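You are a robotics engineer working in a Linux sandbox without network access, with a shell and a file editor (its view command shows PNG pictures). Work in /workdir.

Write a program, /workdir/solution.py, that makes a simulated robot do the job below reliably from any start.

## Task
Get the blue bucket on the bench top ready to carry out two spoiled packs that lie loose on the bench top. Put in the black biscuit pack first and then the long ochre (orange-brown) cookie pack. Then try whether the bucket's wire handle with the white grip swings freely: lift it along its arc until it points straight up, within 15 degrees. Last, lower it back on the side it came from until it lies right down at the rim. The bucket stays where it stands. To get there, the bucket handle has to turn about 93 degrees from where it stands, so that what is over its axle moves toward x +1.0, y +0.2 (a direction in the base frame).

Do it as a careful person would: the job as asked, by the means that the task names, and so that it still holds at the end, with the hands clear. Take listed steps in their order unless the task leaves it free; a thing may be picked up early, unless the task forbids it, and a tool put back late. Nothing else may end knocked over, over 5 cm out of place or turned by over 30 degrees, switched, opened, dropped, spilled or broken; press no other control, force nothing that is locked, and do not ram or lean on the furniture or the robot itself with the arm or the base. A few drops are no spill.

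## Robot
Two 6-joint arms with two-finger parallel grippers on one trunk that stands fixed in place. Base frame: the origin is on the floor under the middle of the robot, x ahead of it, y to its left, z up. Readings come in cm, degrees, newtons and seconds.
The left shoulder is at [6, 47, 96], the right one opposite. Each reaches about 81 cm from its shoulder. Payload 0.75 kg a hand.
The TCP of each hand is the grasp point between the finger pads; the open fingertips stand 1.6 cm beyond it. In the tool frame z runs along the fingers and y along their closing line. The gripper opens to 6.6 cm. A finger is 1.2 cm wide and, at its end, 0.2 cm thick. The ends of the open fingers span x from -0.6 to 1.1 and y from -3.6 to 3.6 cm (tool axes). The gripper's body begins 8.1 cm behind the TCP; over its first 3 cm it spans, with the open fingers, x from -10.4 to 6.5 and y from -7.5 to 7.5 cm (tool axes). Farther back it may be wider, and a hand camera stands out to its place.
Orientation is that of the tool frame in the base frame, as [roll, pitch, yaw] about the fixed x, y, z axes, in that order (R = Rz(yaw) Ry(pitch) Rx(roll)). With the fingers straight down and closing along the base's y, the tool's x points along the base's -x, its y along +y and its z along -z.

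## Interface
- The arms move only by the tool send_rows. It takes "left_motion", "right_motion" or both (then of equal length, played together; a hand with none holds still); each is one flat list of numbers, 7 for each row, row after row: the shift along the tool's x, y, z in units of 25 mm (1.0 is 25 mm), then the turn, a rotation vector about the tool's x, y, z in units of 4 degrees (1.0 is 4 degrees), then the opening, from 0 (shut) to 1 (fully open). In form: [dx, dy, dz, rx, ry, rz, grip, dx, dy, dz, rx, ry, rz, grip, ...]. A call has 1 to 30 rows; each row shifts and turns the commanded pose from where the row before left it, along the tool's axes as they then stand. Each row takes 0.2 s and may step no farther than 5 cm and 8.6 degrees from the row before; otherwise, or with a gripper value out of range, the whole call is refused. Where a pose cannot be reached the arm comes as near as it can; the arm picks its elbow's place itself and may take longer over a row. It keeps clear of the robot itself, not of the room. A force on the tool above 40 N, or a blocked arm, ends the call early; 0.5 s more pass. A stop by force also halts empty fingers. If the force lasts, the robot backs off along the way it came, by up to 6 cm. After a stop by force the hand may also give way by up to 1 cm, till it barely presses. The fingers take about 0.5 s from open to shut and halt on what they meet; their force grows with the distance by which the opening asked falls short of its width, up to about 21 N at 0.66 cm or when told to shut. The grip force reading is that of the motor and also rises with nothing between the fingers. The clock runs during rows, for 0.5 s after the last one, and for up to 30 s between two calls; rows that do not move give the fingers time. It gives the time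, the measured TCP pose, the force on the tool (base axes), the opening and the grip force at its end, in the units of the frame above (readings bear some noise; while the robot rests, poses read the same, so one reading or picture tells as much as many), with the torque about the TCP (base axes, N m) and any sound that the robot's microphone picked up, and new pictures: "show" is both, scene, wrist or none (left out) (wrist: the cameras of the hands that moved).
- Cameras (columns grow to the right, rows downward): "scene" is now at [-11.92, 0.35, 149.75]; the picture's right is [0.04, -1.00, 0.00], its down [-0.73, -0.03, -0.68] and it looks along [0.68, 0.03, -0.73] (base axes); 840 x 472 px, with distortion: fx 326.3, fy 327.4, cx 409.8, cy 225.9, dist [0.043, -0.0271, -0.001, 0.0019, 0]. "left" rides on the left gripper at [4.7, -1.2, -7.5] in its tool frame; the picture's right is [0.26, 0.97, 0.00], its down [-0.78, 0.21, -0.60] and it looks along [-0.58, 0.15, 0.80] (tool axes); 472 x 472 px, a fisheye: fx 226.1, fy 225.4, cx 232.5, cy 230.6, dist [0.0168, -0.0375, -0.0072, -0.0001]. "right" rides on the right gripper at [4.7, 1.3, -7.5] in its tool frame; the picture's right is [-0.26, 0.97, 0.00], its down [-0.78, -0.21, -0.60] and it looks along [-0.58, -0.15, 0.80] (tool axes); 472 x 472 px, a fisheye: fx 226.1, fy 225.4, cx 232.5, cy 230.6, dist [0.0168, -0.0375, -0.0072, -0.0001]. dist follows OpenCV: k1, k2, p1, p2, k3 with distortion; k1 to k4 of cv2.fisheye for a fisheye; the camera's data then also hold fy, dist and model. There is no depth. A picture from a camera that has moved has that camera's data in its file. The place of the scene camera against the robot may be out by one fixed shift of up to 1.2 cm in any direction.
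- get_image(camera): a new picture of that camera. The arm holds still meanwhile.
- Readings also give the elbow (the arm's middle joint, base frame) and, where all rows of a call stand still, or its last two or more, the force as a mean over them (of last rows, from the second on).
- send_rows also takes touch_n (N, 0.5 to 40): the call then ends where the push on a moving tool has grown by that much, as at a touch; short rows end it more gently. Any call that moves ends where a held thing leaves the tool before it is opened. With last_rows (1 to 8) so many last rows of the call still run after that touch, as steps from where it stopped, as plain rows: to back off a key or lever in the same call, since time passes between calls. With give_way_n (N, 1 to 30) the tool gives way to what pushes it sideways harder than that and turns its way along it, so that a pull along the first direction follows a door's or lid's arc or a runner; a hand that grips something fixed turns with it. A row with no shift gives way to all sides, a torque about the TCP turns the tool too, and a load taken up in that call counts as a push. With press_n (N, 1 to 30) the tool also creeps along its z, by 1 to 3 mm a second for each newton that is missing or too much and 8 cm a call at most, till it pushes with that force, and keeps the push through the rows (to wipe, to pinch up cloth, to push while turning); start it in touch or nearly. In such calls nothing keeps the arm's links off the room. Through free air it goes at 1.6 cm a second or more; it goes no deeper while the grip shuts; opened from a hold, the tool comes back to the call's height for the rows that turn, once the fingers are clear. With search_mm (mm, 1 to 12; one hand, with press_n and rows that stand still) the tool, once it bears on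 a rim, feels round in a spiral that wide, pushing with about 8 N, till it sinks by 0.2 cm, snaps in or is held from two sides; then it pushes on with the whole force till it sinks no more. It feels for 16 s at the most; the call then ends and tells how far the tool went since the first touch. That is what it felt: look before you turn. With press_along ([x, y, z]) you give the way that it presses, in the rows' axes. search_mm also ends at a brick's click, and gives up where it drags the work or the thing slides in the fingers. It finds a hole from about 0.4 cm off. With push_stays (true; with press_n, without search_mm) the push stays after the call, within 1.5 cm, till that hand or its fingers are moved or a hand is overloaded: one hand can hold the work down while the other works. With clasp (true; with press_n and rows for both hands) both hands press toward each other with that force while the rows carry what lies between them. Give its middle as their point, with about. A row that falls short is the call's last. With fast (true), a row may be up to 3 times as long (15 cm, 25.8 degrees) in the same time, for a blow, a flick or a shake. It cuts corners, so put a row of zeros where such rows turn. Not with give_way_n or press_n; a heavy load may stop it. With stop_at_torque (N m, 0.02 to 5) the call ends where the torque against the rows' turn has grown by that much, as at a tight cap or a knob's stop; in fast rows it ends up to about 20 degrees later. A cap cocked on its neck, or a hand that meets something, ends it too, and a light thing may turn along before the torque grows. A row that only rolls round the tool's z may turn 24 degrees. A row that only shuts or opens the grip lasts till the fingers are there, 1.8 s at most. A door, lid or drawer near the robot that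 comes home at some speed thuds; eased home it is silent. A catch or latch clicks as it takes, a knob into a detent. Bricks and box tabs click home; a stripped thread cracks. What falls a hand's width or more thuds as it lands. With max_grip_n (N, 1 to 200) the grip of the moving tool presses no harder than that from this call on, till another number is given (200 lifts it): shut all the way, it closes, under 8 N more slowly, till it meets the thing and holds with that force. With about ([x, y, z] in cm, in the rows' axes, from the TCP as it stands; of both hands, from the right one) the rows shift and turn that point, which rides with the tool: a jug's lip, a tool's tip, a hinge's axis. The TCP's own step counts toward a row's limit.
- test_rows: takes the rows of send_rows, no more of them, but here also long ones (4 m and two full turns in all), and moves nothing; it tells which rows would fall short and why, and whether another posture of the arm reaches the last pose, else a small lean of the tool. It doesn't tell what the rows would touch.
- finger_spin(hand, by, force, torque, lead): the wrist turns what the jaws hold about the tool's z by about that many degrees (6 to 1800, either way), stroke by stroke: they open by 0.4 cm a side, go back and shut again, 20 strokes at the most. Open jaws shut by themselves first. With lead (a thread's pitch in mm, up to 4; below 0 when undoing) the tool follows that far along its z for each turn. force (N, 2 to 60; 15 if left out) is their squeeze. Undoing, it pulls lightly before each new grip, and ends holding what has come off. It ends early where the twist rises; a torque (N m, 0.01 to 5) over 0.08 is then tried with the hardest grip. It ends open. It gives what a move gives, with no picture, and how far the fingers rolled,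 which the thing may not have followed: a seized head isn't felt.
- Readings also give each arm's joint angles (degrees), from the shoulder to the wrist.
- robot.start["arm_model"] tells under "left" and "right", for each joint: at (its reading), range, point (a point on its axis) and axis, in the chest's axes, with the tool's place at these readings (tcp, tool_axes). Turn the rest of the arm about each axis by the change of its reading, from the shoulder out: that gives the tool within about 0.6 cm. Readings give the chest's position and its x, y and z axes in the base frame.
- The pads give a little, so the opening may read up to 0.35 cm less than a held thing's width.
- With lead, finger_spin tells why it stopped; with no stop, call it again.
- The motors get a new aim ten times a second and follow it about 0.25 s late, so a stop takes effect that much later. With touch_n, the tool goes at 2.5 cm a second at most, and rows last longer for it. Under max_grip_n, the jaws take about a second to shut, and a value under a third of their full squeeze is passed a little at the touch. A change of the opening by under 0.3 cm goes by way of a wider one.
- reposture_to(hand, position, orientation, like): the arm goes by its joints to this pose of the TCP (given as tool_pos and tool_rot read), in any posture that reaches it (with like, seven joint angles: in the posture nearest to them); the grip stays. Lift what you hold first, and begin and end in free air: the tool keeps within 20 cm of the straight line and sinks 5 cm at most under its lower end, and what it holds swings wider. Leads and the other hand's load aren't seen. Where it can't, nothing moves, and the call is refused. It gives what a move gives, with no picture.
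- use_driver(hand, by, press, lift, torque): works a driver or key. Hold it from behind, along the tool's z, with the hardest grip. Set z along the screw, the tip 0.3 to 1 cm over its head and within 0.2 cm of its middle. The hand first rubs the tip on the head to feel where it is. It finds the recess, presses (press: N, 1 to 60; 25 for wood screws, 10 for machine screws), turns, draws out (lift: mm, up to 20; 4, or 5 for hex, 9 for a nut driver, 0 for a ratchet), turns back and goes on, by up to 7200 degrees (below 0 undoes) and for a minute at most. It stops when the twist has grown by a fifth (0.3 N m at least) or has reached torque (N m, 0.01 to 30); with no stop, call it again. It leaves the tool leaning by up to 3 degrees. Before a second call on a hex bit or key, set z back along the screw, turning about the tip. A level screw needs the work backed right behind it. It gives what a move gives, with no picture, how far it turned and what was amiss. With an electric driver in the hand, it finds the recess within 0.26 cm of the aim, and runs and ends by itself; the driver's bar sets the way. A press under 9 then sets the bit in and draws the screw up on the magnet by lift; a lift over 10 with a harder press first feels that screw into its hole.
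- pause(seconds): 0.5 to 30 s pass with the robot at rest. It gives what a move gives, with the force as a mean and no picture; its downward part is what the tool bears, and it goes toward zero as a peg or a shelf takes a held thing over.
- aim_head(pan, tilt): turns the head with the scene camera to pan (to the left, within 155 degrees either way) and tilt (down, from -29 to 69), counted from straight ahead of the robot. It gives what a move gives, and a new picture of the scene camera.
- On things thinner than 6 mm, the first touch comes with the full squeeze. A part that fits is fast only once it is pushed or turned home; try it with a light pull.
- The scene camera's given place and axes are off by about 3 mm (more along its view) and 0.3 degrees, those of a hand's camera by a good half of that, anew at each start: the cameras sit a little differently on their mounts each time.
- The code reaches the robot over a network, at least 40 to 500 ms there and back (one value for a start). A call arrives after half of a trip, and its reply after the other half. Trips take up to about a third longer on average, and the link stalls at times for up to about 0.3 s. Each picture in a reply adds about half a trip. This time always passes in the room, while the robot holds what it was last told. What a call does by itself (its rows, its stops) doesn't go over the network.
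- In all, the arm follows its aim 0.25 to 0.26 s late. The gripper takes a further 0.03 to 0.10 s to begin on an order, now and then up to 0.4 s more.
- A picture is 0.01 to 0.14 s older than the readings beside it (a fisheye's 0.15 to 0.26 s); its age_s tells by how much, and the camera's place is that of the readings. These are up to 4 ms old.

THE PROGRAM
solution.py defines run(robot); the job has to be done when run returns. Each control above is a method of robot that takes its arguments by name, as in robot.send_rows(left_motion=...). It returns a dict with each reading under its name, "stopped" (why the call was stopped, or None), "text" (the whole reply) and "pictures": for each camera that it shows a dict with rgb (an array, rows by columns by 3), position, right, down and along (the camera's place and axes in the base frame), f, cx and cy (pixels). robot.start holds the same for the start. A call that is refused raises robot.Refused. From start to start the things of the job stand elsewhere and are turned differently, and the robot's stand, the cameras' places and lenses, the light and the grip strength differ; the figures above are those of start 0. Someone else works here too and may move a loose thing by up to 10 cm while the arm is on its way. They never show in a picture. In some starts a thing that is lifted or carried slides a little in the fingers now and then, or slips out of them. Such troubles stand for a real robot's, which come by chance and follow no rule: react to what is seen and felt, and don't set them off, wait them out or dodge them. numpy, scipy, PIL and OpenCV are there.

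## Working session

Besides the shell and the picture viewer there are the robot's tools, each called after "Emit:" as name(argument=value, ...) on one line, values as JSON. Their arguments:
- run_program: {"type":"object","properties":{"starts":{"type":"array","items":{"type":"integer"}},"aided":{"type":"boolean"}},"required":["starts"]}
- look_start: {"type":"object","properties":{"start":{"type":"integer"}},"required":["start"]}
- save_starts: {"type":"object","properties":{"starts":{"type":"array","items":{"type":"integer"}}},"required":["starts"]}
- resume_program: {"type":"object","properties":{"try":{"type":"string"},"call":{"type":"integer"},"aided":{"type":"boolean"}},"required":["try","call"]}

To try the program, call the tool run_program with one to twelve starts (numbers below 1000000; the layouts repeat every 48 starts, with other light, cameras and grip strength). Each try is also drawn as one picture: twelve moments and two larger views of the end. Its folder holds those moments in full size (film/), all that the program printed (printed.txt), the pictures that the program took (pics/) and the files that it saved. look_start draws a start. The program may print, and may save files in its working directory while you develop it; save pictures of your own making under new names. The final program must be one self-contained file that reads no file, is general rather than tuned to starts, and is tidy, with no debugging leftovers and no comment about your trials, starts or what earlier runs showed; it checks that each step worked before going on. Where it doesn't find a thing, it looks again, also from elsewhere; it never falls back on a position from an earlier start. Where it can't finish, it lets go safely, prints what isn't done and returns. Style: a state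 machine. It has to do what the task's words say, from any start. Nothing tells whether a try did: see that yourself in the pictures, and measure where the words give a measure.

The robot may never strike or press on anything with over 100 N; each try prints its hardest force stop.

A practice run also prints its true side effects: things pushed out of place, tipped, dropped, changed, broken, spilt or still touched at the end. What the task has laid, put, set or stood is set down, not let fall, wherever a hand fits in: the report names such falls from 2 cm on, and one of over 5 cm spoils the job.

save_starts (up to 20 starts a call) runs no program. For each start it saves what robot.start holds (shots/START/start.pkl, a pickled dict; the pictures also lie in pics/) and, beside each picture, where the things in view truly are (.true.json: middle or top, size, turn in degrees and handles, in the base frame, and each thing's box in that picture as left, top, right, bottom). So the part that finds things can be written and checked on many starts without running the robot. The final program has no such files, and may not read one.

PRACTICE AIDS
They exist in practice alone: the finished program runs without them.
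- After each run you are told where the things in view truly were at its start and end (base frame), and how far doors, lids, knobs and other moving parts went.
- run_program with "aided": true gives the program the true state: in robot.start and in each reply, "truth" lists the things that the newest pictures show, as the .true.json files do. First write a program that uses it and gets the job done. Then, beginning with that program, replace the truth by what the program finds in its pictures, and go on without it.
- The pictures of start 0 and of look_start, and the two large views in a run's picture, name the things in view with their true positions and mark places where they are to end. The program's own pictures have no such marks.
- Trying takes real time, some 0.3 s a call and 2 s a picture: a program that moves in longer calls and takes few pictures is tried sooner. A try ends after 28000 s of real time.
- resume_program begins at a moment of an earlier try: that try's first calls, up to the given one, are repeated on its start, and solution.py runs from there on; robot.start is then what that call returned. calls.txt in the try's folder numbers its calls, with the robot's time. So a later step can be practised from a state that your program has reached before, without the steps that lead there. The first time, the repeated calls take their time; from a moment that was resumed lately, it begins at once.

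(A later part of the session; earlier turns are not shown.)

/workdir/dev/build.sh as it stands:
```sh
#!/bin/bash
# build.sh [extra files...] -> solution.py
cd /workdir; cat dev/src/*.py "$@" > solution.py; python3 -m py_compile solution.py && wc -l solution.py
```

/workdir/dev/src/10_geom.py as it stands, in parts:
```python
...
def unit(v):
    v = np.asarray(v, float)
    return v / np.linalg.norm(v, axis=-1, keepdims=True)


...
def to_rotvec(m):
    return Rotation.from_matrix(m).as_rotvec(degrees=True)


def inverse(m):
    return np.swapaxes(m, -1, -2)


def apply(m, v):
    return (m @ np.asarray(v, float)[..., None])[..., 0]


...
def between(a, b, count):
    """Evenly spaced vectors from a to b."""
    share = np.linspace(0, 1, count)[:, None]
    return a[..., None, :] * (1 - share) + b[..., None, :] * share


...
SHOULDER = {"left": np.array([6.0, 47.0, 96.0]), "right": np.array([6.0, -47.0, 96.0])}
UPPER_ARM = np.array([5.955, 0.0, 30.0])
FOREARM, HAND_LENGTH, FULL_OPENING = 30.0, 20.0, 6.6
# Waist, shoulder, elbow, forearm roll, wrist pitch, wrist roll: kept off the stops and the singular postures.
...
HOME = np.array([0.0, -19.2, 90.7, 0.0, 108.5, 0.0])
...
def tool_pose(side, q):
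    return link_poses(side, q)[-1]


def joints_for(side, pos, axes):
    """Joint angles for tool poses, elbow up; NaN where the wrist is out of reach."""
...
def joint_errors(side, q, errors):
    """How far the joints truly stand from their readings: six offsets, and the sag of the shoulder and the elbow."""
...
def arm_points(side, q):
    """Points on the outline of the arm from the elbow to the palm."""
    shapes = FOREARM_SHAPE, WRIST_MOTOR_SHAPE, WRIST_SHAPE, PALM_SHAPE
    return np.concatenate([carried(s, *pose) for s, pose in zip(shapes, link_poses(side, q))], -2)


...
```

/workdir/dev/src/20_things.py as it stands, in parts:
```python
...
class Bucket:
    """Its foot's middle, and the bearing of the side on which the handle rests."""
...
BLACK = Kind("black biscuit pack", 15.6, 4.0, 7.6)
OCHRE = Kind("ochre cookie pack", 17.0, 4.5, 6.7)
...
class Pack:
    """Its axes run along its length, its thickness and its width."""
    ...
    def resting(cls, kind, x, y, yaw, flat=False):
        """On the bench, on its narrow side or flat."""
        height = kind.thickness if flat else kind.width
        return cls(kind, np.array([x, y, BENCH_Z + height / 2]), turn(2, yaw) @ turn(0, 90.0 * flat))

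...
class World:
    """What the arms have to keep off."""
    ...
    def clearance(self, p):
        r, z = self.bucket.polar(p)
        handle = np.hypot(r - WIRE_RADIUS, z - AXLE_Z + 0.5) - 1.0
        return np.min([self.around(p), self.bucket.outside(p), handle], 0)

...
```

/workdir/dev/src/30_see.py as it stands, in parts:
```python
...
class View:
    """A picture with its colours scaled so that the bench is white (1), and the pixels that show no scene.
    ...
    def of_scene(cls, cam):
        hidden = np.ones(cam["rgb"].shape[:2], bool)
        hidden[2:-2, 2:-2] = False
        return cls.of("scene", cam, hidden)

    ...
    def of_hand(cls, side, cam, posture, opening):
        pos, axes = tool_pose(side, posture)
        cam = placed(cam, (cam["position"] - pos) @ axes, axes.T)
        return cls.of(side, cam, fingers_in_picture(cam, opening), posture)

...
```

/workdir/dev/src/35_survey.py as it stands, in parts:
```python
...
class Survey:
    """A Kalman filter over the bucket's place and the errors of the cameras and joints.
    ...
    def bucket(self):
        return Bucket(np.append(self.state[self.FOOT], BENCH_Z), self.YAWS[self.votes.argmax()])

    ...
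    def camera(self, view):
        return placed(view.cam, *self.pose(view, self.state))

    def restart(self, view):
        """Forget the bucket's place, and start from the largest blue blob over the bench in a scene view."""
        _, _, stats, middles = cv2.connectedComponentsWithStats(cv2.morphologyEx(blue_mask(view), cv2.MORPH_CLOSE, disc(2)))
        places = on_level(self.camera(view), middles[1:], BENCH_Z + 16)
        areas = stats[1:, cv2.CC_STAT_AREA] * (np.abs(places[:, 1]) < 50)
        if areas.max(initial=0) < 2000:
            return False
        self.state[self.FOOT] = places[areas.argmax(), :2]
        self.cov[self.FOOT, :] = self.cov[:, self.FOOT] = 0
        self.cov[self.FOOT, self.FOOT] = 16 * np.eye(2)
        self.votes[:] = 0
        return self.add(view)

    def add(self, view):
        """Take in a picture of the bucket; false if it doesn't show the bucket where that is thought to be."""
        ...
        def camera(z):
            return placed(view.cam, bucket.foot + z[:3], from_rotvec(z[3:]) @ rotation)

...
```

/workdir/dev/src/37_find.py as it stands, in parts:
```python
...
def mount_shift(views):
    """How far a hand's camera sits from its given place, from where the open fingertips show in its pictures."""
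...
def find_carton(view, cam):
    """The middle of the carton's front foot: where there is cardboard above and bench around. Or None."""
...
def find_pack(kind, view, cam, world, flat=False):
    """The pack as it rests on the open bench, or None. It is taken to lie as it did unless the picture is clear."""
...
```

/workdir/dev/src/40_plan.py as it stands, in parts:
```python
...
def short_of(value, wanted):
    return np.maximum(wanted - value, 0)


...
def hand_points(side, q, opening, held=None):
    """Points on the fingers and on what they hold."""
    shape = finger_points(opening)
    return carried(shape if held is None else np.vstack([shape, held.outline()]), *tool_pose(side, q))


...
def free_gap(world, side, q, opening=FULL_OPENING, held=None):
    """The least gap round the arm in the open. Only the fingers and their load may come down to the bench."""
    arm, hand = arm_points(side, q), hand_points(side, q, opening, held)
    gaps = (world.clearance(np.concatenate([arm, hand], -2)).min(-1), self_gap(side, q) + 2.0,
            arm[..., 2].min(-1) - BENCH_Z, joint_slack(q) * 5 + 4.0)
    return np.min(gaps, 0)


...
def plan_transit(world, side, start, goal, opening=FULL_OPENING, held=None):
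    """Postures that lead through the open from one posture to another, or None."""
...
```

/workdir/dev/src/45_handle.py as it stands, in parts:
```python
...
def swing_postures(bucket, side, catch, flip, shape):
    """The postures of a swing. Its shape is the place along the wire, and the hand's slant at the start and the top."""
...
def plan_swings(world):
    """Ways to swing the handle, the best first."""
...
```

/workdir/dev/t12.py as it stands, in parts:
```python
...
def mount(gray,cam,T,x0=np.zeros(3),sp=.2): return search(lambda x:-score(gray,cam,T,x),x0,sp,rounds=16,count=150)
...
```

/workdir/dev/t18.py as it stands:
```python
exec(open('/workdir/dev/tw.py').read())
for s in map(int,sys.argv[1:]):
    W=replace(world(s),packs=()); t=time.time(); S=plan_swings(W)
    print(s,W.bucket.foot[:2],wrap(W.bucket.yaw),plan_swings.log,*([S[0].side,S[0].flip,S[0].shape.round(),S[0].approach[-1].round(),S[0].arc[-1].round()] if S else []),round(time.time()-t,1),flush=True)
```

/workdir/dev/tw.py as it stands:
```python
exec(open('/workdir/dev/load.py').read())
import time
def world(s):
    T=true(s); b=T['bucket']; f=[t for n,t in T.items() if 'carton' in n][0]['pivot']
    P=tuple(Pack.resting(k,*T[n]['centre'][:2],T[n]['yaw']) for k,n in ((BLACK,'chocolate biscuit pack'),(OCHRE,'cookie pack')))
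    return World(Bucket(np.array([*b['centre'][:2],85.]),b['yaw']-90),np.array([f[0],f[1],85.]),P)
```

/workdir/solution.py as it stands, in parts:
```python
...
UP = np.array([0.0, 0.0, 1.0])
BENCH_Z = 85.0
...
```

```bash
cd /workdir; cat > dev/src/50_arm.py <<'E'


# ---------------------------------------------------------------- moving the arms

STOP_LOW = np.array([-174.0, -100.0, 14.0, -174.0, 4.0, -174.0])
STOP_HIGH = np.array([174.0, 69.0, 175.0, 174.0, 125.0, 174.0])
# How far the soft joints stay behind their command through friction, and below it through weight.
BACKLASH = np.array([0.07, 0.7, 0.25, 0.15, 0.15, 0.1])
DROOP = np.array([0.0, 0.6, 0.0, 0.0, 0.1, 0.0])


class Trouble(Exception):
    """A step did not work."""


class Arm:
    """Takes an arm through true postures: it allows for the errors that the survey has found, and for friction."""

    def __init__(self, robot, side, survey):
        self.robot, self.side, self.survey = robot, side, survey
        self.read(robot.start)
        self.command, self.sense, self.trim = self.reading, np.zeros(6), -DROOP
        self.opening = FULL_OPENING if self.width > FULL_OPENING - 0.3 else self.width

    def read(self, reply):
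        pos = np.array(reply[self.side + "_tool_pos"], float)
        axes = Rotation.from_euler("xyz", reply[self.side + "_tool_rot"], degrees=True).as_matrix()
        wrist = pos - HAND_LENGTH * axes[:, 2] - SHOULDER[self.side]
        self.reading = joints_for(self.side, pos - unit(wrist) * short_of(np.minimum(60.5, np.linalg.norm(wrist)), np.linalg.norm(wrist)), axes)
        self.width = reply[self.side + "_grip_width"]
        self.squeeze = reply[self.side + "_finger_force"]
        self.reply = reply

    def errors(self, q):
        return joint_errors(self.side, q, self.survey.state[Survey.JOINTS[self.side]])

    @property
    def posture(self):
        return self.reading + self.errors(self.reading)

    @property
    def pose(self):
        return tool_pose(self.side, self.posture)

    def send(self, commands, openings, **options):
        """One row for each commanded posture."""
        pos, axes = tool_pose(self.side, np.vstack([self.command, commands]))
        rows = np.column_stack([apply(inverse(axes[:-1]), np.diff(pos, axis=0)) / 2.5,
                                to_rotvec(inverse(axes[:-1]) @ axes[1:]) / 4, openings / FULL_OPENING])
        try:
            reply = self.robot.send_rows(**{self.side + "_motion": rows.ravel().tolist()}, **options)
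        except self.robot.Refused as refusal:
            raise Trouble(f"the {self.side} arm's rows were refused: {refusal}") from None
        self.read(reply)
        self.command = self.reading if reply["stopped"] else commands[-1]
        if reply["stopped"]:
            raise Trouble(f"the {self.side} arm was stopped: {reply['stopped']}")

    def follow(self, path, step=3.5, **options):
        """Go through the postures, by at most step cm and twice as many degrees a row."""
        corners, dense = np.vstack([self.posture, path]), [self.command]
        for a, b in zip(corners, corners[1:]):
            self.sense = np.where(np.abs(b - a) > 0.15, np.sign(b - a), self.sense)
            leg = between(a, b, int(np.abs(b - a).max()) + 2)[1:]
            dense.append(np.clip(leg - self.errors(leg) + BACKLASH * self.sense + self.trim, STOP_LOW, STOP_HIGH))
        dense = np.vstack(dense)
        pos, axes = tool_pose(self.side, dense)
        effort = np.max([np.linalg.norm(np.diff(pos, axis=0), axis=1), np.abs(np.diff(dense, axis=0)).max(1) / 2.5,
                         np.linalg.norm(to_rotvec(inverse(axes[:-1]) @ axes[1:]), axis=1) / 2], 0)
        way = np.concatenate([[0], np.cumsum(effort + 1e-6)])
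        ease = np.ones(int(way[-1] / step) + 2)
        ease[[0, -1]] = 0.5
        marks = np.cumsum(ease) / ease.sum() * way[-1]
        commands = np.column_stack([np.interp(marks, way, joint) for joint in dense.T])
        for batch in np.array_split(commands, (len(commands) + 29) // 30):
            self.send(batch, np.full(len(batch), self.opening), **options)
        if self.off(corners[-1]) > 4.5:
            self.command = self.reading
            raise Trouble(f"the {self.side} arm did not get where it was sent")

    def off(self, q):
        return np.linalg.norm(tool_pose(self.side, q)[0] - self.pose[0])

    def learn(self, q):
        """Lead the next commands by a share of what the joints have missed this posture by."""
        self.trim = np.clip(self.trim + 0.7 * (q - self.posture), -DROOP - 2.0, -DROOP + 2.0)

    def settle(self, q, within=0.25):
        for _ in range(4):
            if self.off(q) < within:
                break
            self.learn(q)
            self.follow([q])

    def creep(self, path):
        """Go through close postures one by one, and learn from each."""
        for q in path:
            self.follow([q], 1.5)
            self.learn(q)

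    def travel(self, world, goal, held=None, step=3.5):
        """Go through the open to a posture."""
        path = plan_transit(world, self.side, self.posture, goal, self.opening, held)
        if path is None:
            raise Trouble(f"there is no free way for the {self.side} arm")
        self.trim = -DROOP
        self.follow(path[1:], step)

    def set_opening(self, opening, rows=2, **options):
        openings = np.linspace(self.opening, opening, rows + 1)[1:]
        self.opening = opening
        self.send(np.tile(self.command, (rows, 1)), openings, **options)

    def look(self):
        """A view of the hand's camera, once the arm is at rest."""
        self.read(self.robot.pause(seconds=0.5))
        picture = self.robot.get_image(camera=self.side)["pictures"][self.side]
        return View.of_hand(self.side, picture, self.reading, max(self.width, self.opening))
E
python3 - <<'E'
import re
p='/workdir/dev/src/50_arm.py'; s=open(p).read()
s=s.replace("pos - unit(wrist) * short_of(np.minimum(60.5, np.linalg.norm(wrist)), np.linalg.norm(wrist)), axes)","pos - unit(wrist) * short_of(WRIST_REACH, np.linalg.norm(wrist)), axes)")
open(p,'w').write(s)
p='/workdir/dev/src/10_geom.py'; s=open(p).read()
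s=s.replace("FOREARM, HAND_LENGTH, FULL_OPENING = 30.0, 20.0, 6.6","FOREARM, HAND_LENGTH, WRIST_REACH, FULL_OPENING = 30.0, 20.0, 60.5, 6.6")
open(p,'w').write(s)
p='/workdir/dev/src/40_plan.py'; s=open(p).read()
s+='''

def lookouts(world, side, target, count, near=32.0, far=48.0):
    """Postures, each far from the others, in which the hand points at a place from well clear of everything."""
    q = np.random.default_rng(0).uniform([-85, -30, 30, -120, 20, -130], [85, 45, 130, 120, 112, 130], (60000, 6))
    pos, axes = tool_pose(side, q)
    way = target - pos
    reach = np.linalg.norm(way, axis=1)
    q = q[((way * axes[..., 2]).sum(1) > 0.97 * reach) & (reach > near - 8) & (reach < far - 8) & (pos[:, 2] > BENCH_Z + 15)]
    q = q[free_gap(world, side, q) > 5.5] if len(q) else q
    chosen = [HOME]
    while len(chosen) <= min(count, len(q)):
        apart = np.linalg.norm((q[:, None] - np.array(chosen)) * (3, 2, 2, 1, 1.5, 0.7), axis=-1).min(1)
        chosen.append(q[apart.argmax()])
    return sorted(chosen[1:], key=lambda p: p[5])
'''
open(p,'w').write(s)
E
cat > dev/t20.py <<'E'
exec(open('/workdir/dev/tw.py').read())
for s in map(int,sys.argv[1:]):
    W=world(s)
    for side in SHOULDER:
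        t=time.time(); L=lookouts(W,side,W.bucket.foot+16*UP,4)
        print(s,side,round(time.time()-t,1)); 
        for q in L: print('   ',q.round(),tool_pose(side,q)[0].round())
E
OMP_NUM_THREADS=1 python3 dev/t20.py 0 5 13
```

```text
0 left 0.4
0 right 0.2
5 left 0.1
5 right 0.2
13 left 0.2
13 right 0.2
```

```bash
cd /workdir; python3 - <<'E'
p='/workdir/dev/src/40_plan.py'; s=open(p).read()
i=s.index('def lookouts')
s=s[:i]+'''def lookouts(world, side, target, count):
    """Postures, each far from the others, in which the hand points at a place from well clear of everything."""
    q = np.random.default_rng(0).uniform([-85, -30, 30, -120, 20, -130], [85, 45, 130, 120, 112, 130], (60000, 6))
    pos, axes = tool_pose(side, q)
    reach = np.linalg.norm(target - pos, axis=1)
    aimed = ((target - pos) * axes[..., 2]).sum(1) > 0.97 * reach
    q = q[aimed & (reach > 25) & (reach < 40) & (pos[:, 2] > BENCH_Z + 15)]
    points = np.concatenate([arm_points(side, q), hand_points(side, q, FULL_OPENING)], -2)
    q = q[(world.clearance(points).min(-1) > 6) & (free_gap(world, side, q) > 3.5)]
    chosen = [HOME]
    while len(chosen) <= min(count, len(q)):
        apart = np.linalg.norm((q[:, None] - np.array(chosen)) * (3, 2, 2, 1, 1.5, 0.7), axis=-1).min(1)
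        chosen.append(q[apart.argmax()])
    return sorted(chosen[1:], key=lambda p: p[5])
'''
open(p,'w').write(s)
E
OMP_NUM_THREADS=1 python3 dev/t20.py 0 5 13
```

```text
0 left 0.4
    [  33.   -9.  116.  -71.  100. -113.] [ 37.  45. 113.]
    [-56.  -2.  59.  10.  97.  29.] [ 30.  17. 125.]
    [ 30.   6. 116. -63. 101.  96.] [ 38.  45. 104.]
    [-84. -30. 124.  63.  53. 107.] [ 24.  17. 115.]
0 right 0.2
    [  43.  -25.  116.   36.   25. -123.] [ 33. -16. 117.]
    [ 66.  22.  33. -10.  97. -72.] [ 30.  -2. 121.]
    [ 82.  -3.  71. -41.  81.  97.] [ 25.  -8. 125.]
    [ 74. -15. 129. -98.  25. 128.] [ 26.  -9. 108.]
5 left 0.2
    [ -44.  -18.   68.   -6.   91. -129.] [ 27.  23. 130.]
    [  15.   11.  122.  -71.   95. -120.] [ 38.  36. 100.]
    [-83. -25.  75.  28.  94.  86.] [ 18.  22. 130.]
    [ 30.   6. 116. -63. 101.  96.] [ 38.  45. 104.]
5 right 0.2
    [  71.    1.   46.  -13.   95. -110.] [ 23. -10. 131.]
    [ 36. -22. 129.  64.  29. -18.] [ 32. -17. 108.]
    [33. 11. 48. 32. 94. 80.] [ 38. -13. 124.]
    [ 84. -27. 120. -63.  44. 119.] [ 22. -13. 117.]
13 left 0.2
    [ -51.    1.   88.   -1.   31. -109.] [ 40.   5. 116.]
    [-85.  38.  31.  53.  84. -64.] [ 27.  -9. 116.]
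    [-67. -11. 122. 106.  20.  62.] [ 30.   7. 111.]
    [ -33.   -3.  118. -111.   27.   71.] [ 42.  13. 109.]
13 right 0.2
    [  83.   -6.  115.  -72.   76. -112.] [ 28. -16. 109.]
    [  11.  -26.  128.   75.   38. -107.] [ 39. -29. 113.]
    [ 65.  -7.  70. -31.  78. 123.] [ 32. -15. 127.]
    [ 32. -30. 125.  17.  29. 129.] [ 36. -25. 111.]
```

```bash
cd /workdir; cat > dev/aid.py <<'E'


np.set_printoptions(precision=2, suppress=True, linewidth=190)
NAMES={BLACK:'chocolate biscuit pack',OCHRE:'cookie pack'}
def truth(d,name):
    c=[t for t in d.get('truth',[]) if name in t['name'] and (name!='bucket' or t['name']==name)]
    c=[t for t in c if t.get('centre',[0,0,0])[1]>-60 or 'carton' in name]
    return c[0] if c else None
def true_world(d):
    b=truth(d,'bucket'); f=truth(d,'carton')['pivot']
    P=tuple(Pack.resting(k,*truth(d,n)['centre'][:2],truth(d,n)['yaw']) for k,n in NAMES.items())
    return World(Bucket(np.array([*b['centre'][:2],85.]),b['yaw']-90),np.array([f[0],f[1],85.]),P)
def say(tag,A,q=None):
    d=A.reply; e=A.pose[0]-tool_pose(A.side,q)[0] if q is not None else ''
    print(tag,A.side,'t',d['t'],'p',A.pose[0],'err',e,'f',d[A.side+'_wrist_force'],'w',A.width,A.squeeze,'q',A.posture.round(),'trim',A.trim.round(1),d.get('sound',''))
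def calibrate(robot,count=4):
    S=Survey(); arms={s:Arm(robot,s,S) for s in SHOULDER}
    v=View.of_scene(robot.aim_head(pan=0,tilt=44)['pictures']['scene']); print('scene',S.restart(v),S.bucket)
    W=World(S.bucket,find_carton(v,S.camera(v)))
    W=replace(W,packs=tuple(p for p in (find_pack(k,v,S.camera(v),W) for k in NAMES) if p))
    for side,A in arms.items():
        V=[]
        for q in lookouts(W,side,W.bucket.foot+16*UP,count):
            A.travel(W,q); V.append(A.look())
        A.travel(W,HOME)
        S.mount(side,mount_shift(V)); print(side,[S.add(v) for v in V],S.state[S.JOINTS[side]],S.state[S.MOUNT[side]],S.bucket)
    return S,arms,replace(W,bucket=S.bucket)
E
python3 - <<'E'
p='/workdir/dev/src/35_survey.py'; s=open(p).read()
s=s.replace('''    def restart(self, view):''','''    def mount(self, side, shift):
        """Take the shift of a hand's camera as known, before any of its pictures."""
        index = np.arange(36)[self.MOUNT[side]][:3]
        self.state[index] = shift
        self.cov[index, index] = 0.07 ** 2

    def restart(self, view):''')
open(p,'w').write(s)
E
cat > dev/e8.py <<'E'
def run(robot):
    T=true_world(robot.start); print('true',T.bucket)
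    S,arms,W=calibrate(robot)
    sw=plan_swings(W)[0]; A=arms[sw.side]; print(sw.side,sw.catch,sw.flip,sw.shape,plan_swings.log)
    def tell(tag,q):
        say(tag,A,q)
    def show(tag):
        robot.get_image(camera=A.side); d=robot.get_image(camera='scene'); print('   ',tag,[t for t in d['truth'] if 'bucket' in t['name']])
    A.set_opening(sw.catch.opening)
    A.travel(W,sw.approach[0]); A.settle(sw.approach[0]); tell('pre',sw.approach[0])
    for k in range(2):
        before=A.pose[0]-S.bucket.foot; ok=S.add(A.look()); print('close view',ok,A.pose[0]-S.bucket.foot-before,S.bucket,np.median(S.last[0]),S.last[1])
        ap,rise,arc,bottom=swing_postures(S.bucket,sw.side,sw.catch,sw.flip,sw.shape)
        if k==0: A.creep(ap[1:2])
    for q in ap[2:]: A.creep([q]); tell('in',q)
    A.settle(ap[-1]); tell('entry',ap[-1]); show('entry')
    for i,q in enumerate(rise):
        A.creep([q]); tell('rise',q)
        if i in (3,5,9): show(i)
    A.follow(arc[:5],1.5); tell('mid',arc[4]); show('mid')
    A.follow(arc[5:],1.5); A.settle(arc[-1]); tell('top',arc[-1]); show('top')
    A.follow(arc[::-1][1:],1.5); tell('back',arc[0]); show('back')
    for i,q in enumerate(rise[::-1][1:]):
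        A.creep([q]); tell('sink',q)
    A.creep([ap[-1],bottom[0]]); tell('bottom',bottom[0]); show('bottom')
    A.creep([ap[-1]]); A.follow(ap[::-1][1:],1.5); show('out')
    A.travel(W,HOME); show('home')
E
dev/build.sh dev/aid.py dev/e8.py; OMP_NUM_THREADS=1 python3 dev/t18.py 0 1 2 3 4 5
```

```text
1199 solution.py
0 [44.2  7.9] -171.0 [np.float64(0.3), np.float64(1.5), np.float64(1.6), np.float64(1.6), np.float64(1.7), np.float64(3.9), np.float64(6.8), np.float64(7.6)] left 1 [  0. -14.  -4.  -1. -33.  19.   4.] [-87.  14. 102.  90.  80. -26.] [-47.  28.  23.   2.  89.  27.] 6.3
1 [48.2 -3. ] 85.0 [np.float64(1.6), np.float64(1.6), np.float64(2.4), np.float64(2.5), np.float64(3.2)] left 1 [42. 23. -2.  1. 14. 12.  1.] [-61.   1. 122. 130.  42. -51.] [-68.  24.  47.  41.  67. 118.] 4.0
2 [40.  -0.8] 76.0 [np.float64(0.7), np.float64(1.5), np.float64(1.6), np.float64(3.9), np.float64(4.8), np.float64(5.4), np.float64(9.4)] left -1 [-0.  4.  3.  0. 39. 25. -4.] [-17.  23.  95. -96.  86.  28.] [-54.  30.  23.   0.  78. -29.] 4.3
3 [47.  -4.2] 175.0 [np.float64(0.7), np.float64(1.5), np.float64(1.6), np.float64(1.6), np.float64(1.7), np.float64(2.4), np.float64(4.9), np.float64(7.4), np.float64(8.2), np.float64(19.9)] right -1 [-0.  9. -1.  2. 43. 22. -5.] [ 83.  21.  95. -94.  80.  23.] [ 45.  31.  22.   4.  77. -27.] 6.3
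4 [56.  -5.8] 91.0 [np.float64(1.7), np.float64(2.0), np.float64(2.2), np.float64(2.5)] left 1 [44. 14.  4. -2. 26. 17. -4.] [-57.  14. 108. 141.  44. -56.] [-65.  41.  29.  53.  60. 121.] 3.5
5 [39.5  6.1] -179.0 [np.float64(0.2), np.float64(1.4), np.float64(1.5), np.float64(1.5), np.float64(1.6), np.float64(1.8), np.float64(4.3), np.float64(4.5), np.float64(4.9)] left 1 [ -0.  -4.   2.   0. -30.  16.  -1.] [-93.  17. 103.  92.  91. -30.] [-51.  26.  24.  -2.  94.  36.] 7.2
```

Emit:
run_program(starts=[0,1], aided=true)

```text
start 0: the program crashed; ended at 129 s after 74 calls; force stops 1, the hardest at 40 N; side effects: bucket/bail is still touched; picture: runs/014_start0/film.png
truly, at the start (base frame, cm): chocolate biscuit pack middle [39.6, -21.8, 88.7], turned 150.0 degrees; bucket middle [44.2, 7.9, 98.2], turned -81.0 degrees; cookie pack middle [47.7, 33.9, 88.3], turned -48.0 degrees; bucket handle middle [31.1, 5.8, 108.8], turned to 93.0 degrees (shut 93.0, open -93.0); stock carton left flap middle [63.8, -37.0, 108.6], turned to 52.3 degrees (shut -90.0, open 60.0)
truly, at the end (base frame, cm): chocolate biscuit pack middle [39.6, -21.8, 88.7], turned 150.0 degrees; bucket middle [43.3, 7.6, 98.5], turned -83.0 degrees; cookie pack middle [47.7, 33.9, 88.3], turned -48.0 degrees; bucket handle middle [29.9, 5.8, 112.3], turned to 76.9 degrees (shut 93.0, open -93.0); stock carton left flap middle [63.8, -37.0, 108.6], turned to 52.3 degrees (shut -90.0, open 60.0)
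truly, parts that move: bucket handle turns from 93 (shut) to -93 (open) degrees: 93 at the start, 3.1 to 93 on the way, 76.9 at the end; stock carton left flap turns from -90 (shut) to 60 (open) degrees: 52.3 at the start, 52.3 to 52.3 on the way, 52.3 at the end; clear key slides from 0 (shut) to 3 (open) mm: -0 at the start, -0 to -0 on the way, -0 at the end; print key slides from 0 (shut) to 3 (open) mm: -0 at the start, -0 to -0 on the way, -0 at the end
0.6 -0.2 -1.7 -0.6  0.4  0.1] 
    back [{'name': 'bucket', 'centre': [44.1, 7.9, 98.2], 'size': [28.0, 27.6, 26.5], 'yaw': -81.0, 'tilt': 0, 'foot_top_z': [85.0, 111.5]}, {'name': 'bucket handle', 'centre': [31.8, 5.9, 114.0], 'handles': [[30.6, 5.7, 114.4]], 'moves': 'turns', 'axis': [0.15, -0.99, 0.0], 'pivot': [44.1, 7.9, 109.5], 'now': 70.2, 'shut_open': [93.0, -93.0]}]
sink left t 121.3 p [ 31.24   5.12 115.17] err [0.48 0.08 0.27] f [4.0, -14.3, 1.3] w 3.81 0.1 q [-82.  11.  93.  89.  78. -14.] trim [ 0.2 -0.7 -0.7 -0.3 -0.   0.1] 
sink left t 122.3 p [ 29.97   5.03 114.37] err [ 0.12 -0.01 -0.12] f [4.7, -16.5, 1.5] w 3.81 0.1 q [-84.  11.  95.  89.  79. -15.] trim [ 0.1 -1.  -0.3 -0.2 -0.4  0. ] 
sink left t 123.2 p [ 29.02   5.02 114.23] err [ 0.07 -0.01  0.15] f [5.0, -15.8, 1.5] w 3.78 0.1 q [-86.  11.  96.  89.  80. -15.] trim [ 0.1 -1.1 -0.1 -0.2 -0.5 -0.3] 
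sink left t 124.2 p [ 28.03   5.12 113.94] err [-0.02  0.09  0.28] f [3.0, -15.8, 4.1] w 3.72 0.0 q [-87.  11.  97.  89.  81. -17.] trim [ 0.1 -0.8 -0.3 -0.5 -0.5 -0.2] 
sink left t 125.4 p [ 28.     5.1  113.79] err [-0.05  0.07  0.94] f [0.4, -4.0, 13.5] w 3.63 0.1 q [-87.  11.  97.  90.  81. -18.] trim [ 0.1 -0.3 -0.1 -1.  -0.5 -0.2] 
sink left t 126.4 p [ 27.99   5.03 113.41] err [-0.06  0.    1.37] f [-0.5, -6.6, 20.5] w 3.41 0.1 q [-87.  11.  98.  90.  81. -19.] trim [ 0.2  0.3  0.3 -1.9 -0.6 -0.6] 
sink left t 127.6 p [ 27.86   5.05 113.24] err [-0.18  0.02  2.01] f [-1.4, 1.8, 28.9] w 3.25 0.2 q [-87.  11.  99.  91.  81. -21.] trim [ 0.4  1.3  0.9 -2.  -0.8 -0.9] 
Traceback (most recent call last):
  File "solution.py", line 1196, in run
    A.creep([q]); tell('sink',q)
    ~~~~~~~^^^^^
  File "solution.py", line 1125, in creep
    self.follow([q], 1.5)
    ~~~~~~~~~~~^^^^^^^^^^
  File "solution.py", line 1103, in follow
    self.send(batch, np.full(len(batch), self.opening), **options)
    ~~~~~~~~~^^^^^^^^^^^^^^^^^^^^^^^^^^^^^^^^^^^^^^^^^^^^^^^^^^^^^
  File "solution.py", line 1084, in send
    raise Trouble(f"the {self.side} arm was stopped: {reply['stopped']}")
<run_path>.Trouble: the left arm was stopped: stopped in row 3 (left hand): the force on the tool passed its limit at 40 N (the readings are from after the stop); the commanded pose is now the measured one

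start 1: the program crashed; ended at 130 s after 78 calls; force stops 1, the hardest at 40 N; side effects: bucket/bail is still touched; bucket is still touched; picture: runs/014_start1/film.png
truly, at the start (base frame, cm): chocolate biscuit pack middle [41.2, -28.5, 88.7], turned -102.0 degrees; bucket middle [48.2, -3.0, 98.2], turned 175.0 degrees; cookie pack middle [41.9, 25.4, 88.3], turned -83.0 degrees; bucket handle middle [49.3, 10.2, 108.8], turned to 93.0 degrees (shut 93.0, open -93.0); stock carton left flap middle [53.8, -42.0, 108.6], turned to 52.3 degrees (shut -90.0, open 60.0); print key middle [64.0, 49.5, 93.3], slid to -0.0 (shut 0.0, open 0.3); clear key middle [64.0, 44.5, 93.3], slid to -0.0 (shut 0.0, open 0.3)
truly, at the end (base frame, cm): chocolate biscuit pack middle [41.2, -28.5, 88.7], turned -102.0 degrees; bucket middle [47.2, -2.0, 98.3], turned 175.0 degrees; cookie pack middle [41.9, 25.4, 88.3], turned -83.0 degrees; bucket handle middle [48.3, 11.1, 112.2], turned to 77.6 degrees (shut 93.0, open -93.0); stock carton left flap middle [53.8, -42.0, 108.6], turned to 52.3 degrees (shut -90.0, open 60.0); checked cloth middle [58.5, 24.4, 86.9], its own corners [[55.6, 23.6, 85.1], [61.9, 17.8, 85.3], [52.6, 22.1, 85.2], [56.0, 37.9, 85.5]], 17% lying open; clear key middle [64.0, 44.5, 93.3], slid to -0.0 (shut 0.0, open 0.3)
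truly, parts that move: bucket handle turns from 93 (shut) to -93 (open) degrees: 93 at the start, 5.2 to 93 on the way, 77.6 at the end; stock carton left flap turns from -90 (shut) to 60 (open) degrees: 52.3 at the start, 52.3 to 52.3 on the way, 52.3 at the end; print key slides from 0 (shut) to 3 (open) mm: -0 at the start, -0 to -0 on the way, -0 at the end; clear key slides from 0 (shut) to 3 (open) mm: -0 at the start, -0 to -0 on the way, -0 at the end; stock carton back flap turns from -90 (shut) to 60 (open) degrees: 38.2 at the start, 38.2 to 38.2 on the way, 38.2 at the end
29 0.79] f [3.8, -4.1, 2.9] w 2.42 0.8 q [ -29.    5.  103. -100.   53.   19.] trim [ 0.3 -1.1 -0.1 -0.4  0.2 -0.1] 
sink left t 121.1 p [ 41.74  10.2  114.12] err [0.09 0.1  0.33] f [3.8, -3.8, 5.5] w 2.42 0.3 q [ -28.    5.  105. -100.   54.   20.] trim [ 0.3 -0.9 -0.  -0.4  0.4 -0.2] 
sink left t 122.1 p [ 41.68  10.79 113.5 ] err [0.11 0.02 0.12] f [3.9, -4.1, 4.0] w 2.42 0.0 q [ -27.    5.  106. -100.   55.   20.] trim [ 0.2 -0.9  0.2 -0.5  0.3  0.1] 
sink left t 123.3 p [ 41.44  11.41 113.27] err [-0.04 -0.05  0.32] f [14.9, -8.7, 2.8] w 2.38 0.1 q [ -26.    4.  108. -101.   56.   22.] trim [ 0.3 -0.7  0.2 -0.2  0.6  0. ] 
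sink left t 124.5 p [ 41.35  11.61 113.12] err [-0.13  0.15  0.84] f [0.6, -1.3, 8.7] w 2.34 0.0 q [ -26.    4.  108. -102.   57.   23.] trim [ 0.2 -0.2  0.4 -0.3  0.3  0.3] 
sink left t 125.4 p [ 41.35  11.6  112.9 ] err [-0.12  0.14  1.3 ] f [4.4, -0.7, 14.7] w 2.22 0.1 q [ -26.    4.  109. -104.   57.   25.] trim [ 0.2  0.5  0.5  0.7  0.1 -0.2] 
sink left t 126.6 p [ 41.3   11.61 112.68] err [-0.18  0.15  1.75] f [1.5, -1.1, 23.4] w 2.15 0.0 q [ -26.    4.  109. -104.   57.   26.] trim [0.1 1.4 0.9 1.  0.  0. ] 
sink left t 127.8 p [ 41.25  11.65 112.45] err [-0.23  0.19  2.2 ] f [-3.5, 0.7, 31.3] w 2.07 0.1 q [ -26.    5.  110. -105.   58.   28.] trim [ 0.1  1.4  1.3  1.9 -0.4 -0.2] 
sink left t 128.9 p [ 41.18  11.71 112.32] err [-0.29  0.25  2.73] f [0.6, -1.1, 38.3] w 1.95 0.1 q [ -26.    5.  110. -106.   58.   29.] trim [-0.   1.4  1.8  2.  -0.6 -0.3] 
Traceback (most recent call last):
  File "solution.py", line 1197, in run
    A.creep([ap[-1],bottom[0]]); tell('bottom',bottom[0]); show('bottom')
    ~~~~~~~^^^^^^^^^^^^^^^^^^^^
  File "solution.py", line 1125, in creep
    self.follow([q], 1.5)
    ~~~~~~~~~~~^^^^^^^^^^
  File "solution.py", line 1103, in follow
    self.send(batch, np.full(len(batch), self.opening), **options)
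    ~~~~~~~~~^^^^^^^^^^^^^^^^^^^^^^^^^^^^^^^^^^^^^^^^^^^^^^^^^^^^^
  File "solution.py", line 1084, in send
    raise Trouble(f"the {self.side} arm was stopped: {reply['stopped']}")
<run_path>.Trouble: the left arm was stopped: stopped in row 4 (left hand): the force on the tool passed its limit at 40 N (the readings are from after the stop); the commanded pose is now the measured one
```

```bash
cd /workdir; for s in 0 1; do grep -v "^    " runs/014_start$s/printed.txt | cut -c1-230 | head -34; grep "^    [a-z0-9]* \[{" runs/014_start$s/printed.txt | sed -E "s/.*^    ([a-z0-9]+) .*/\1/; s/'size[^}]*'yaw'/yaw/; s/'foot_top.*'now'/now/" | cut -c1-150; ls runs/014_start$s/pics | grep png | tr '\n' ' '; done
```

```text
true Bucket(foot=array([44.2,  7.9, 85. ]), yaw=-171.0)
scene True Bucket(foot=array([43.13,  8.55, 85.  ]), yaw=np.float64(189.0))
left [True, True, True, True] [-1.75  0.39 -0.15  3.72 -1.63  2.33  0.05  0.06] [ 0.22 -0.14 -0.25 -0.03 -0.07  0.  ] Bucket(foot=array([44.25,  7.88, 85.  ]), yaw=np.float64(189.0))
right [True, True, True, True] [-1.48 -0.05  0.29  2.56  1.01  0.92 -0.02  0.05] [-0.2   0.03  0.13  0.05 -0.03  0.  ] Bucket(foot=array([43.98,  7.62, 85.  ]), yaw=np.float64(189.0))
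left Catch(radius=1.0, opening=3.8, tips=14.2, depth=2.8) 1 [  0.   -14.34  -4.04  -0.76 -32.62  18.99   3.96] [np.float64(0.3), np.float64(1.5), np.float64(1.6), np.float64(1.6), np.float64(1.7), np.float64(2.9), np.float64(3.8),
pre left t 86.2 p [ 21.97   4.81 108.8 ] err [-0.08 -0.03 -0.21] f [1.0, -1.2, -7.2] w 3.81 0.0 q [-96.  15. 101.  87.  88. -25.] trim [ 0.1 -1.4 -0.1 -0.2 -0.4 -0.1] 
close view False [-0.   -0.01  0.04] Bucket(foot=array([43.98,  7.62, 85.  ]), yaw=np.float64(189.0)) 3.5678364406834246 [ 0.44  0.25 -0.96  0.31  0.33  0.1 ]
close view False [ 0.01  0.01 -0.  ] Bucket(foot=array([43.98,  7.62, 85.  ]), yaw=np.float64(189.0)) 7.90322368970351 [ 0.4   0.34 -0.93  0.39  0.37  0.13]
in left t 92.6 p [ 26.1    5.   108.81] err [ 0.04  0.03 -0.06] f [-0.7, -16.1, -2.3] w 3.81 0.1 q [-90.  14. 102.  89.  83. -25.] trim [ 0.2 -1.4 -0.4 -0.  -0.2  0. ] 
in left t 93.8 p [ 28.06   5.06 108.93] err [0.01 0.03 0.13] f [-0.9, -11.4, -2.1] w 3.81 0.1 q [-87.  14. 102.  90.  81. -25.] trim [ 0.2 -1.3 -0.3 -0.1 -0.2 -0. ] 
entry left t 93.8 p [ 28.06   5.06 108.93] err [0.01 0.03 0.13] f [-0.9, -11.4, -2.1] w 3.81 0.1 q [-87.  14. 102.  90.  81. -25.] trim [ 0.2 -1.3 -0.3 -0.1 -0.2 -0. ] 
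rise left t 95.0 p [ 28.08   5.11 109.36] err [ 0.03  0.08 -0.25] f [-1.4, 0.6, -9.1] w 3.81 0.1 q [-87.  14. 102.  90.  81. -24.] trim [ 0.1 -1.4 -0.7 -0.3 -0.2  0.2] 
rise left t 96.0 p [ 28.11   4.98 110.36] err [ 0.06 -0.05 -0.06] f [0.7, 0.8, -9.1] w 3.81 0.1 q [-87.  13. 100.  89.  81. -22.] trim [ 0.1 -1.5 -0.5  0.  -0.2 -0.1] 
rise left t 97.0 p [ 28.04   5.03 111.11] err [-0.01 -0.   -0.12] f [1.1, -0.2, -8.9] w 3.81 0.4 q [-87.  13.  99.  89.  81. -21.] trim [ 0.1 -1.6 -0.4  0.2 -0.3 -0.2] 
rise left t 98.0 p [ 27.92   5.15 111.9 ] err [-0.13  0.12 -0.14] f [0.9, 0.4, -7.8] w 3.81 0.5 q [-87.  12.  99.  89.  81. -20.] trim [ 0.2 -1.5 -0.7  0.2 -0.5 -0. ] 
rise left t 99.2 p [ 27.96   4.97 112.83] err [-0.09 -0.06 -0.02] f [-0.4, 0.4, -8.9] w 3.81 0.0 q [-87.  12.  98.  89.  81. -18.] trim [ 0.3 -1.6 -0.7  0.1 -0.5  0. ] 
rise left t 100.2 p [ 27.95   4.93 113.76] err [-0.1  -0.1   0.09] f [-0.9, -0.3, -9.6] w 3.81 0.3 q [-87.  11.  97.  89.  81. -17.] trim [ 0.4 -1.6 -0.7 -0.1 -0.5  0.1] 
rise left t 101.4 p [ 28.84   5.11 114.18] err [-0.11  0.07  0.1 ] f [-1.1, -1.1, -8.4] w 3.81 0.5 q [-86.  11.  96.  89.  79. -16.] trim [ 0.5 -1.3 -0.8  0.  -0.4 -0. ] 
rise left t 102.5 p [ 29.85   5.07 114.6 ] err [-0.    0.03  0.11] f [-4.6, 11.6, -4.3] w 3.81 0.2 q [-84.  11.  96.  89.  78. -15.] trim [ 0.5 -1.2 -0.9 -0.  -0.3  0. ] 
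rise left t 103.5 p [ 30.87   5.13 115.03] err [0.12 0.09 0.14] f [-3.0, 11.3, -5.3] w 3.81 0.4 q [-83.  11.  95.  89.  77. -14.] trim [ 0.4 -1.1 -1.  -0.1 -0.1  0. ] 
rise left t 104.5 p [ 31.53   5.09 115.28] err [-0.12  0.04 -0.03] f [-4.1, 11.9, -5.8] w 3.81 0.1 q [-82.  11.  94.  90.  76. -14.] trim [ 0.5 -1.  -1.1 -0.2 -0.3  0.2] 
mid left t 108.3 p [ 36.58   5.87 122.04] err [-0.08  0.06  0.76] f [-8.9, 15.4, -11.8] w 3.81 0.4 q [-68.   6.  70.  47.  65.  13.] trim [ 0.5 -1.  -1.1 -0.2 -0.3  0.2] 
top left t 113.3 p [ 44.18   7.07 123.64] err [0.07 0.08 0.06] f [-13.3, 12.0, -16.0] w 3.81 0.0 q [-47.  27.  24.   2.  89.  27.] trim [ 0.6 -0.2 -1.7 -0.6  0.4  0.1] 
back left t 119.9 p [ 32.15   5.05 115.62] err [0.5  0.   0.31] f [3.0, -1.7, 5.7] w 3.81 0.5 q [-81.  11.  92.  89.  76. -13.] trim [ 0.6 -0.2 -1.7 -0.6  0.4  0.1] 
sink left t 121.3 p [ 31.24   5.12 115.17] err [0.48 0.08 0.27] f [4.0, -14.3, 1.3] w 3.81 0.1 q [-82.  11.  93.  89.  78. -14.] trim [ 0.2 -0.7 -0.7 -0.3 -0.   0.1] 
sink left t 122.3 p [ 29.97   5.03 114.37] err [ 0.12 -0.01 -0.12] f [4.7, -16.5, 1.5] w 3.81 0.1 q [-84.  11.  95.  89.  79. -15.] trim [ 0.1 -1.  -0.3 -0.2 -0.4  0. ] 
sink left t 123.2 p [ 29.02   5.02 114.23] err [ 0.07 -0.01  0.15] f [5.0, -15.8, 1.5] w 3.78 0.1 q [-86.  11.  96.  89.  80. -15.] trim [ 0.1 -1.1 -0.1 -0.2 -0.5 -0.3] 
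sink left t 124.2 p [ 28.03   5.12 113.94] err [-0.02  0.09  0.28] f [3.0, -15.8, 4.1] w 3.72 0.0 q [-87.  11.  97.  89.  81. -17.] trim [ 0.1 -0.8 -0.3 -0.5 -0.5 -0.2] 
sink left t 125.4 p [ 28.     5.1  113.79] err [-0.05  0.07  0.94] f [0.4, -4.0, 13.5] w 3.63 0.1 q [-87.  11.  97.  90.  81. -18.] trim [ 0.1 -0.3 -0.1 -1.  -0.5 -0.2] 
sink left t 126.4 p [ 27.99   5.03 113.41] err [-0.06  0.    1.37] f [-0.5, -6.6, 20.5] w 3.41 0.1 q [-87.  11.  98.  90.  81. -19.] trim [ 0.2  0.3  0.3 -1.9 -0.6 -0.6] 
sink left t 127.6 p [ 27.86   5.05 113.24] err [-0.18  0.02  2.01] f [-1.4, 1.8, 28.9] w 3.25 0.2 q [-87.  11.  99.  91.  81. -21.] trim [ 0.4  1.3  0.9 -2.  -0.8 -0.9] 
Traceback (most recent call last):
entry
3
5
9
mid
top
back
000_left.png 000_right.png 000_scene.png 001_scene.png 005_left.png 009_left.png 013_left.png 017_left.png 023_right.png 027_right.png 031_right.png 035_right.png 045_left.png 049_left.png 052_left.png 053_scene.png 058_left.png 059_scene.png 062_left.png 063_scene.png 068_left.png 069_scene.png 071_left.png 072_scene.png 075_left.png 076_scene.png 079_left.png 080_scene.png true Bucket(foot=array([48.2, -3. , 85. ]), yaw=85.0)
scene True Bucket(foot=array([49.01, -3.32, 85.  ]), yaw=np.float64(86.0))
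left [True, True, True, True] [-0.78  0.24 -0.13  3.79  0.12 -0.23  0.12 -0.06] [ 0.17 -0.08  0.16  0.03 -0.01  0.  ] Bucket(foot=array([48.54, -2.42, 85.  ]), yaw=np.float64(87.0))
right [True, True, True, True] [ 0.2   0.16 -0.24  0.1  -0.14 -2.13 -0.2   0.22] [-0.   -0.03 -0.16 -0.05 -0.09 -0.01] Bucket(foot=array([48.12, -2.8 , 85.  ]), yaw=np.float64(84.0))
left Catch(radius=0.2, opening=2.4, tips=13.95, depth=2.3) -1 [ 33.2  -18.16  -3.73   2.19  16.28  12.73  -1.47] [np.float64(1.6), np.float64(1.6), np.float64(2.3), np.float64(2.6), np.float64(3.3), np.float64(7.0)]
pre left t 76.1 p [ 39.52  17.29 109.26] err [-0.08  0.13  0.15] f [2.6, 0.3, 6.0] w 2.42 0.1 q [ -18.    0.  120. -101.   64.   30.] trim [-0.  -0.6 -0.  -0.  -0.1 -0. ] 
close view True [ 0.02 -0.   -0.07] Bucket(foot=array([48.13, -2.81, 85.  ]), yaw=np.float64(84.0)) 0.4719920293059515 [-0.06 -0.04 -0.48 -0.14 -0.18 -0.19]
close view True [ 0.02 -0.03  0.03] Bucket(foot=array([48.13, -2.81, 85.  ]), yaw=np.float64(84.0)) 0.3447133010879895 [-0.11 -0.13 -0.02 -0.4  -0.21 -0.3 ]
in left t 82.5 p [ 40.91  13.41 108.88] err [ 0.06  0.05 -0.09] f [-13.2, 7.0, -0.2] w 2.42 0.1 q [ -24.    5.  115. -104.   60.   30.] trim [-0.2 -0.2 -0.2 -0.9  0.2  0.6] 
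in left t 83.6 p [ 41.4   11.48 108.91] err [-0.07  0.02  0.  ] f [-12.3, 8.1, -0.2] w 2.42 0.0 q [ -26.    7.  112. -106.   58.   31.] trim [-0.2 -0.1 -0.4 -0.6  0.2  0.3] 
entry left t 83.6 p [ 41.4   11.48 108.91] err [-0.07  0.02  0.  ] f [-12.3, 8.1, -0.2] w 2.42 0.0 q [ -26.    7.  112. -106.   58.   31.] trim [-0.2 -0.1 -0.4 -0.6  0.2  0.3] 
rise left t 85.0 p [ 41.49  11.37 109.16] err [ 0.01 -0.09 -0.43] f [-3.7, 2.0, -9.1] w 2.42 0.0 q [ -26.    8.  111. -105.   58.   29.] trim [-0.2 -0.5 -0.4 -0.7  0.   0.1] 
rise left t 86.0 p [ 41.56  11.37 109.86] err [ 0.08 -0.09 -0.4 ] f [1.1, 0.9, -9.9] w 2.42 0.2 q [ -26.    7.  110. -104.   57.   28.] trim [-0.1 -0.9 -0.3 -0.8  0.   0.1] 
rise left t 87.0 p [ 41.47  11.42 110.68] err [-0.01 -0.04 -0.25] f [1.1, 1.1, -10.4] w 2.42 0.8 q [ -26.    6.  110. -103.   57.   26.] trim [-0.  -0.9 -0.5 -0.8  0.3  0.1] 
rise left t 88.0 p [ 41.53  11.38 111.42] err [ 0.06 -0.08 -0.18] f [0.4, 1.0, -10.3] w 2.42 0.7 q [ -26.    6.  109. -103.   56.   25.] trim [ 0.  -1.  -0.6 -0.5  0.4 -0.3] 
rise left t 89.2 p [ 41.44  11.34 112.29] err [-0.04 -0.12  0.02] f [0.9, -1.1, -9.0] w 2.42 0.8 q [ -26.    5.  108. -101.   56.   23.] trim [ 0.1 -1.1 -0.4 -0.7  0.4 -0.1] 
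rise left t 90.1 p [ 41.31  11.42 113.03] err [-0.17 -0.03  0.08] f [0.9, 0.2, -10.5] w 2.42 0.4 q [ -26.    4.  108. -101.   56.   22.] trim [ 0.2 -1.  -0.4 -0.8  0.2  0.1] 
rise left t 91.5 p [ 41.57  11.12 113.91] err [0.01 0.34 0.54] f [-13.5, 8.4, -3.4] w 2.42 0.1 q [ -26.    4.  106. -100.   56.   21.] trim [-0.2 -0.7 -0.3 -1.  -0.2  0.1] 
rise left t 92.5 p [ 41.62  10.15 113.92] err [-0.03  0.05  0.12] f [-12.6, 8.6, -4.6] w 2.42 0.7 q [ -28.    5.  105. -100.   54.   20.] trim [-0.1 -0.4 -0.5 -0.8  0.1 -0.3] 
rise left t 93.5 p [ 41.76   9.46 114.3 ] err [0.02 0.04 0.08] f [-13.6, 8.5, -4.8] w 2.42 0.5 q [ -29.    5.  103. -100.   53.   18.] trim [-0.2 -0.4 -0.4 -1.   0.   0. ] 
rise left t 94.5 p [ 41.9    8.76 114.77] err [0.07 0.03 0.13] f [-12.5, 8.9, -4.3] w 2.42 0.4 q [-29.   6. 102. -99.  52.  17.] trim [-0.3 -0.4 -0.2 -1.2  0.   0.4] 
mid left t 100.4 p [ 41.07   4.1  119.47] err [-0.31 -0.26 -0.27] f [-11.9, 12.5, -11.4] w 2.42 0.4 q [-47.   5.  76. -18.  41. -43.] trim [-0.3 -0.4 -0.2 -1.2  0.   0.4] 
top left t 109.0 p [ 40.52  -1.76 122.63] err [-0.18  0.35  0.95] f [-12.0, 21.3, -15.5] w 2.42 0.1 q [-64.  33.  23.  30.  79. -46.] trim [ 0.5 -1.6 -0.2 -0.7 -0.2  0.1] 
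back left t 118.8 p [ 41.86   9.12 115.83] err [0.03 0.38 1.19] f [1.8, -3.4, 6.0] w 2.42 0.2 q [-29.   5. 102. -99.  52.  18.] trim [ 0.5 -1.6 -0.2 -0.7 -0.2  0.1] 
sink left t 120.1 p [ 41.91   9.7  115.01] err [0.16 0.29 0.79] f [3.8, -4.1, 2.9] w 2.42 0.8 q [ -29.    5.  103. -100.   53.   19.] trim [ 0.3 -1.1 -0.1 -0.4  0.2 -0.1] 
sink left t 121.1 p [ 41.74  10.2  114.12] err [0.09 0.1  0.33] f [3.8, -3.8, 5.5] w 2.42 0.3 q [ -28.    5.  105. -100.   54.   20.] trim [ 0.3 -0.9 -0.  -0.4  0.4 -0.2] 
sink left t 122.1 p [ 41.68  10.79 113.5 ] err [0.11 0.02 0.12] f [3.9, -4.1, 4.0] w 2.42 0.0 q [ -27.    5.  106. -100.   55.   20.] trim [ 0.2 -0.9  0.2 -0.5  0.3  0.1] 
sink left t 123.3 p [ 41.44  11.41 113.27] err [-0.04 -0.05  0.32] f [14.9, -8.7, 2.8] w 2.38 0.1 q [ -26.    4.  108. -101.   56.   22.] trim [ 0.3 -0.7  0.2 -0.2  0.6  0. ] 
sink left t 124.5 p [ 41.35  11.61 113.12] err [-0.13  0.15  0.84] f [0.6, -1.3, 8.7] w 2.34 0.0 q [ -26.    4.  108. -102.   57.   23.] trim [ 0.2 -0.2  0.4 -0.3  0.3  0.3] 
sink left t 125.4 p [ 41.35  11.6  112.9 ] err [-0.12  0.14  1.3 ] f [4.4, -0.7, 14.7] w 2.22 0.1 q [ -26.    4.  109. -104.   57.   25.] trim [ 0.2  0.5  0.5  0.7  0.1 -0.2] 
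sink left t 126.6 p [ 41.3   11.61 112.68] err [-0.18  0.15  1.75] f [1.5, -1.1, 23.4] w 2.15 0.0 q [ -26.    4.  109. -104.   57.   26.] trim [0.1 1.4 0.9 1.  0.  0. ] 
sink left t 127.8 p [ 41.25  11.65 112.45] err [-0.23  0.19  2.2 ] f [-3.5, 0.7, 31.3] w 2.07 0.1 q [ -26.    5.  110. -105.   58.   28.] trim [ 0.1  1.4  1.3  1.9 -0.4 -0.2] 
sink left t 128.9 p [ 41.18  11.71 112.32] err [-0.29  0.25  2.73] f [0.6, -1.1, 38.3] w 1.95 0.1 q [ -26.    5.  110. -106.   58.   29.] trim [-0.   1.4  1.8  2.  -0.6 -0.3] 
Traceback (most recent call last):
entry
3
5
9
mid
top
back
000_left.png 000_right.png 000_scene.png 001_scene.png 005_left.png 009_left.png 013_left.png 017_left.png 023_right.png 027_right.png 031_right.png 035_right.png 042_left.png 045_left.png 049_left.png 050_scene.png 055_left.png 056_scene.png 059_left.png 060_scene.png 065_left.png 066_scene.png 069_left.png 070_scene.png 077_left.png 078_scene.png 082_left.png 083_scene.png 
```

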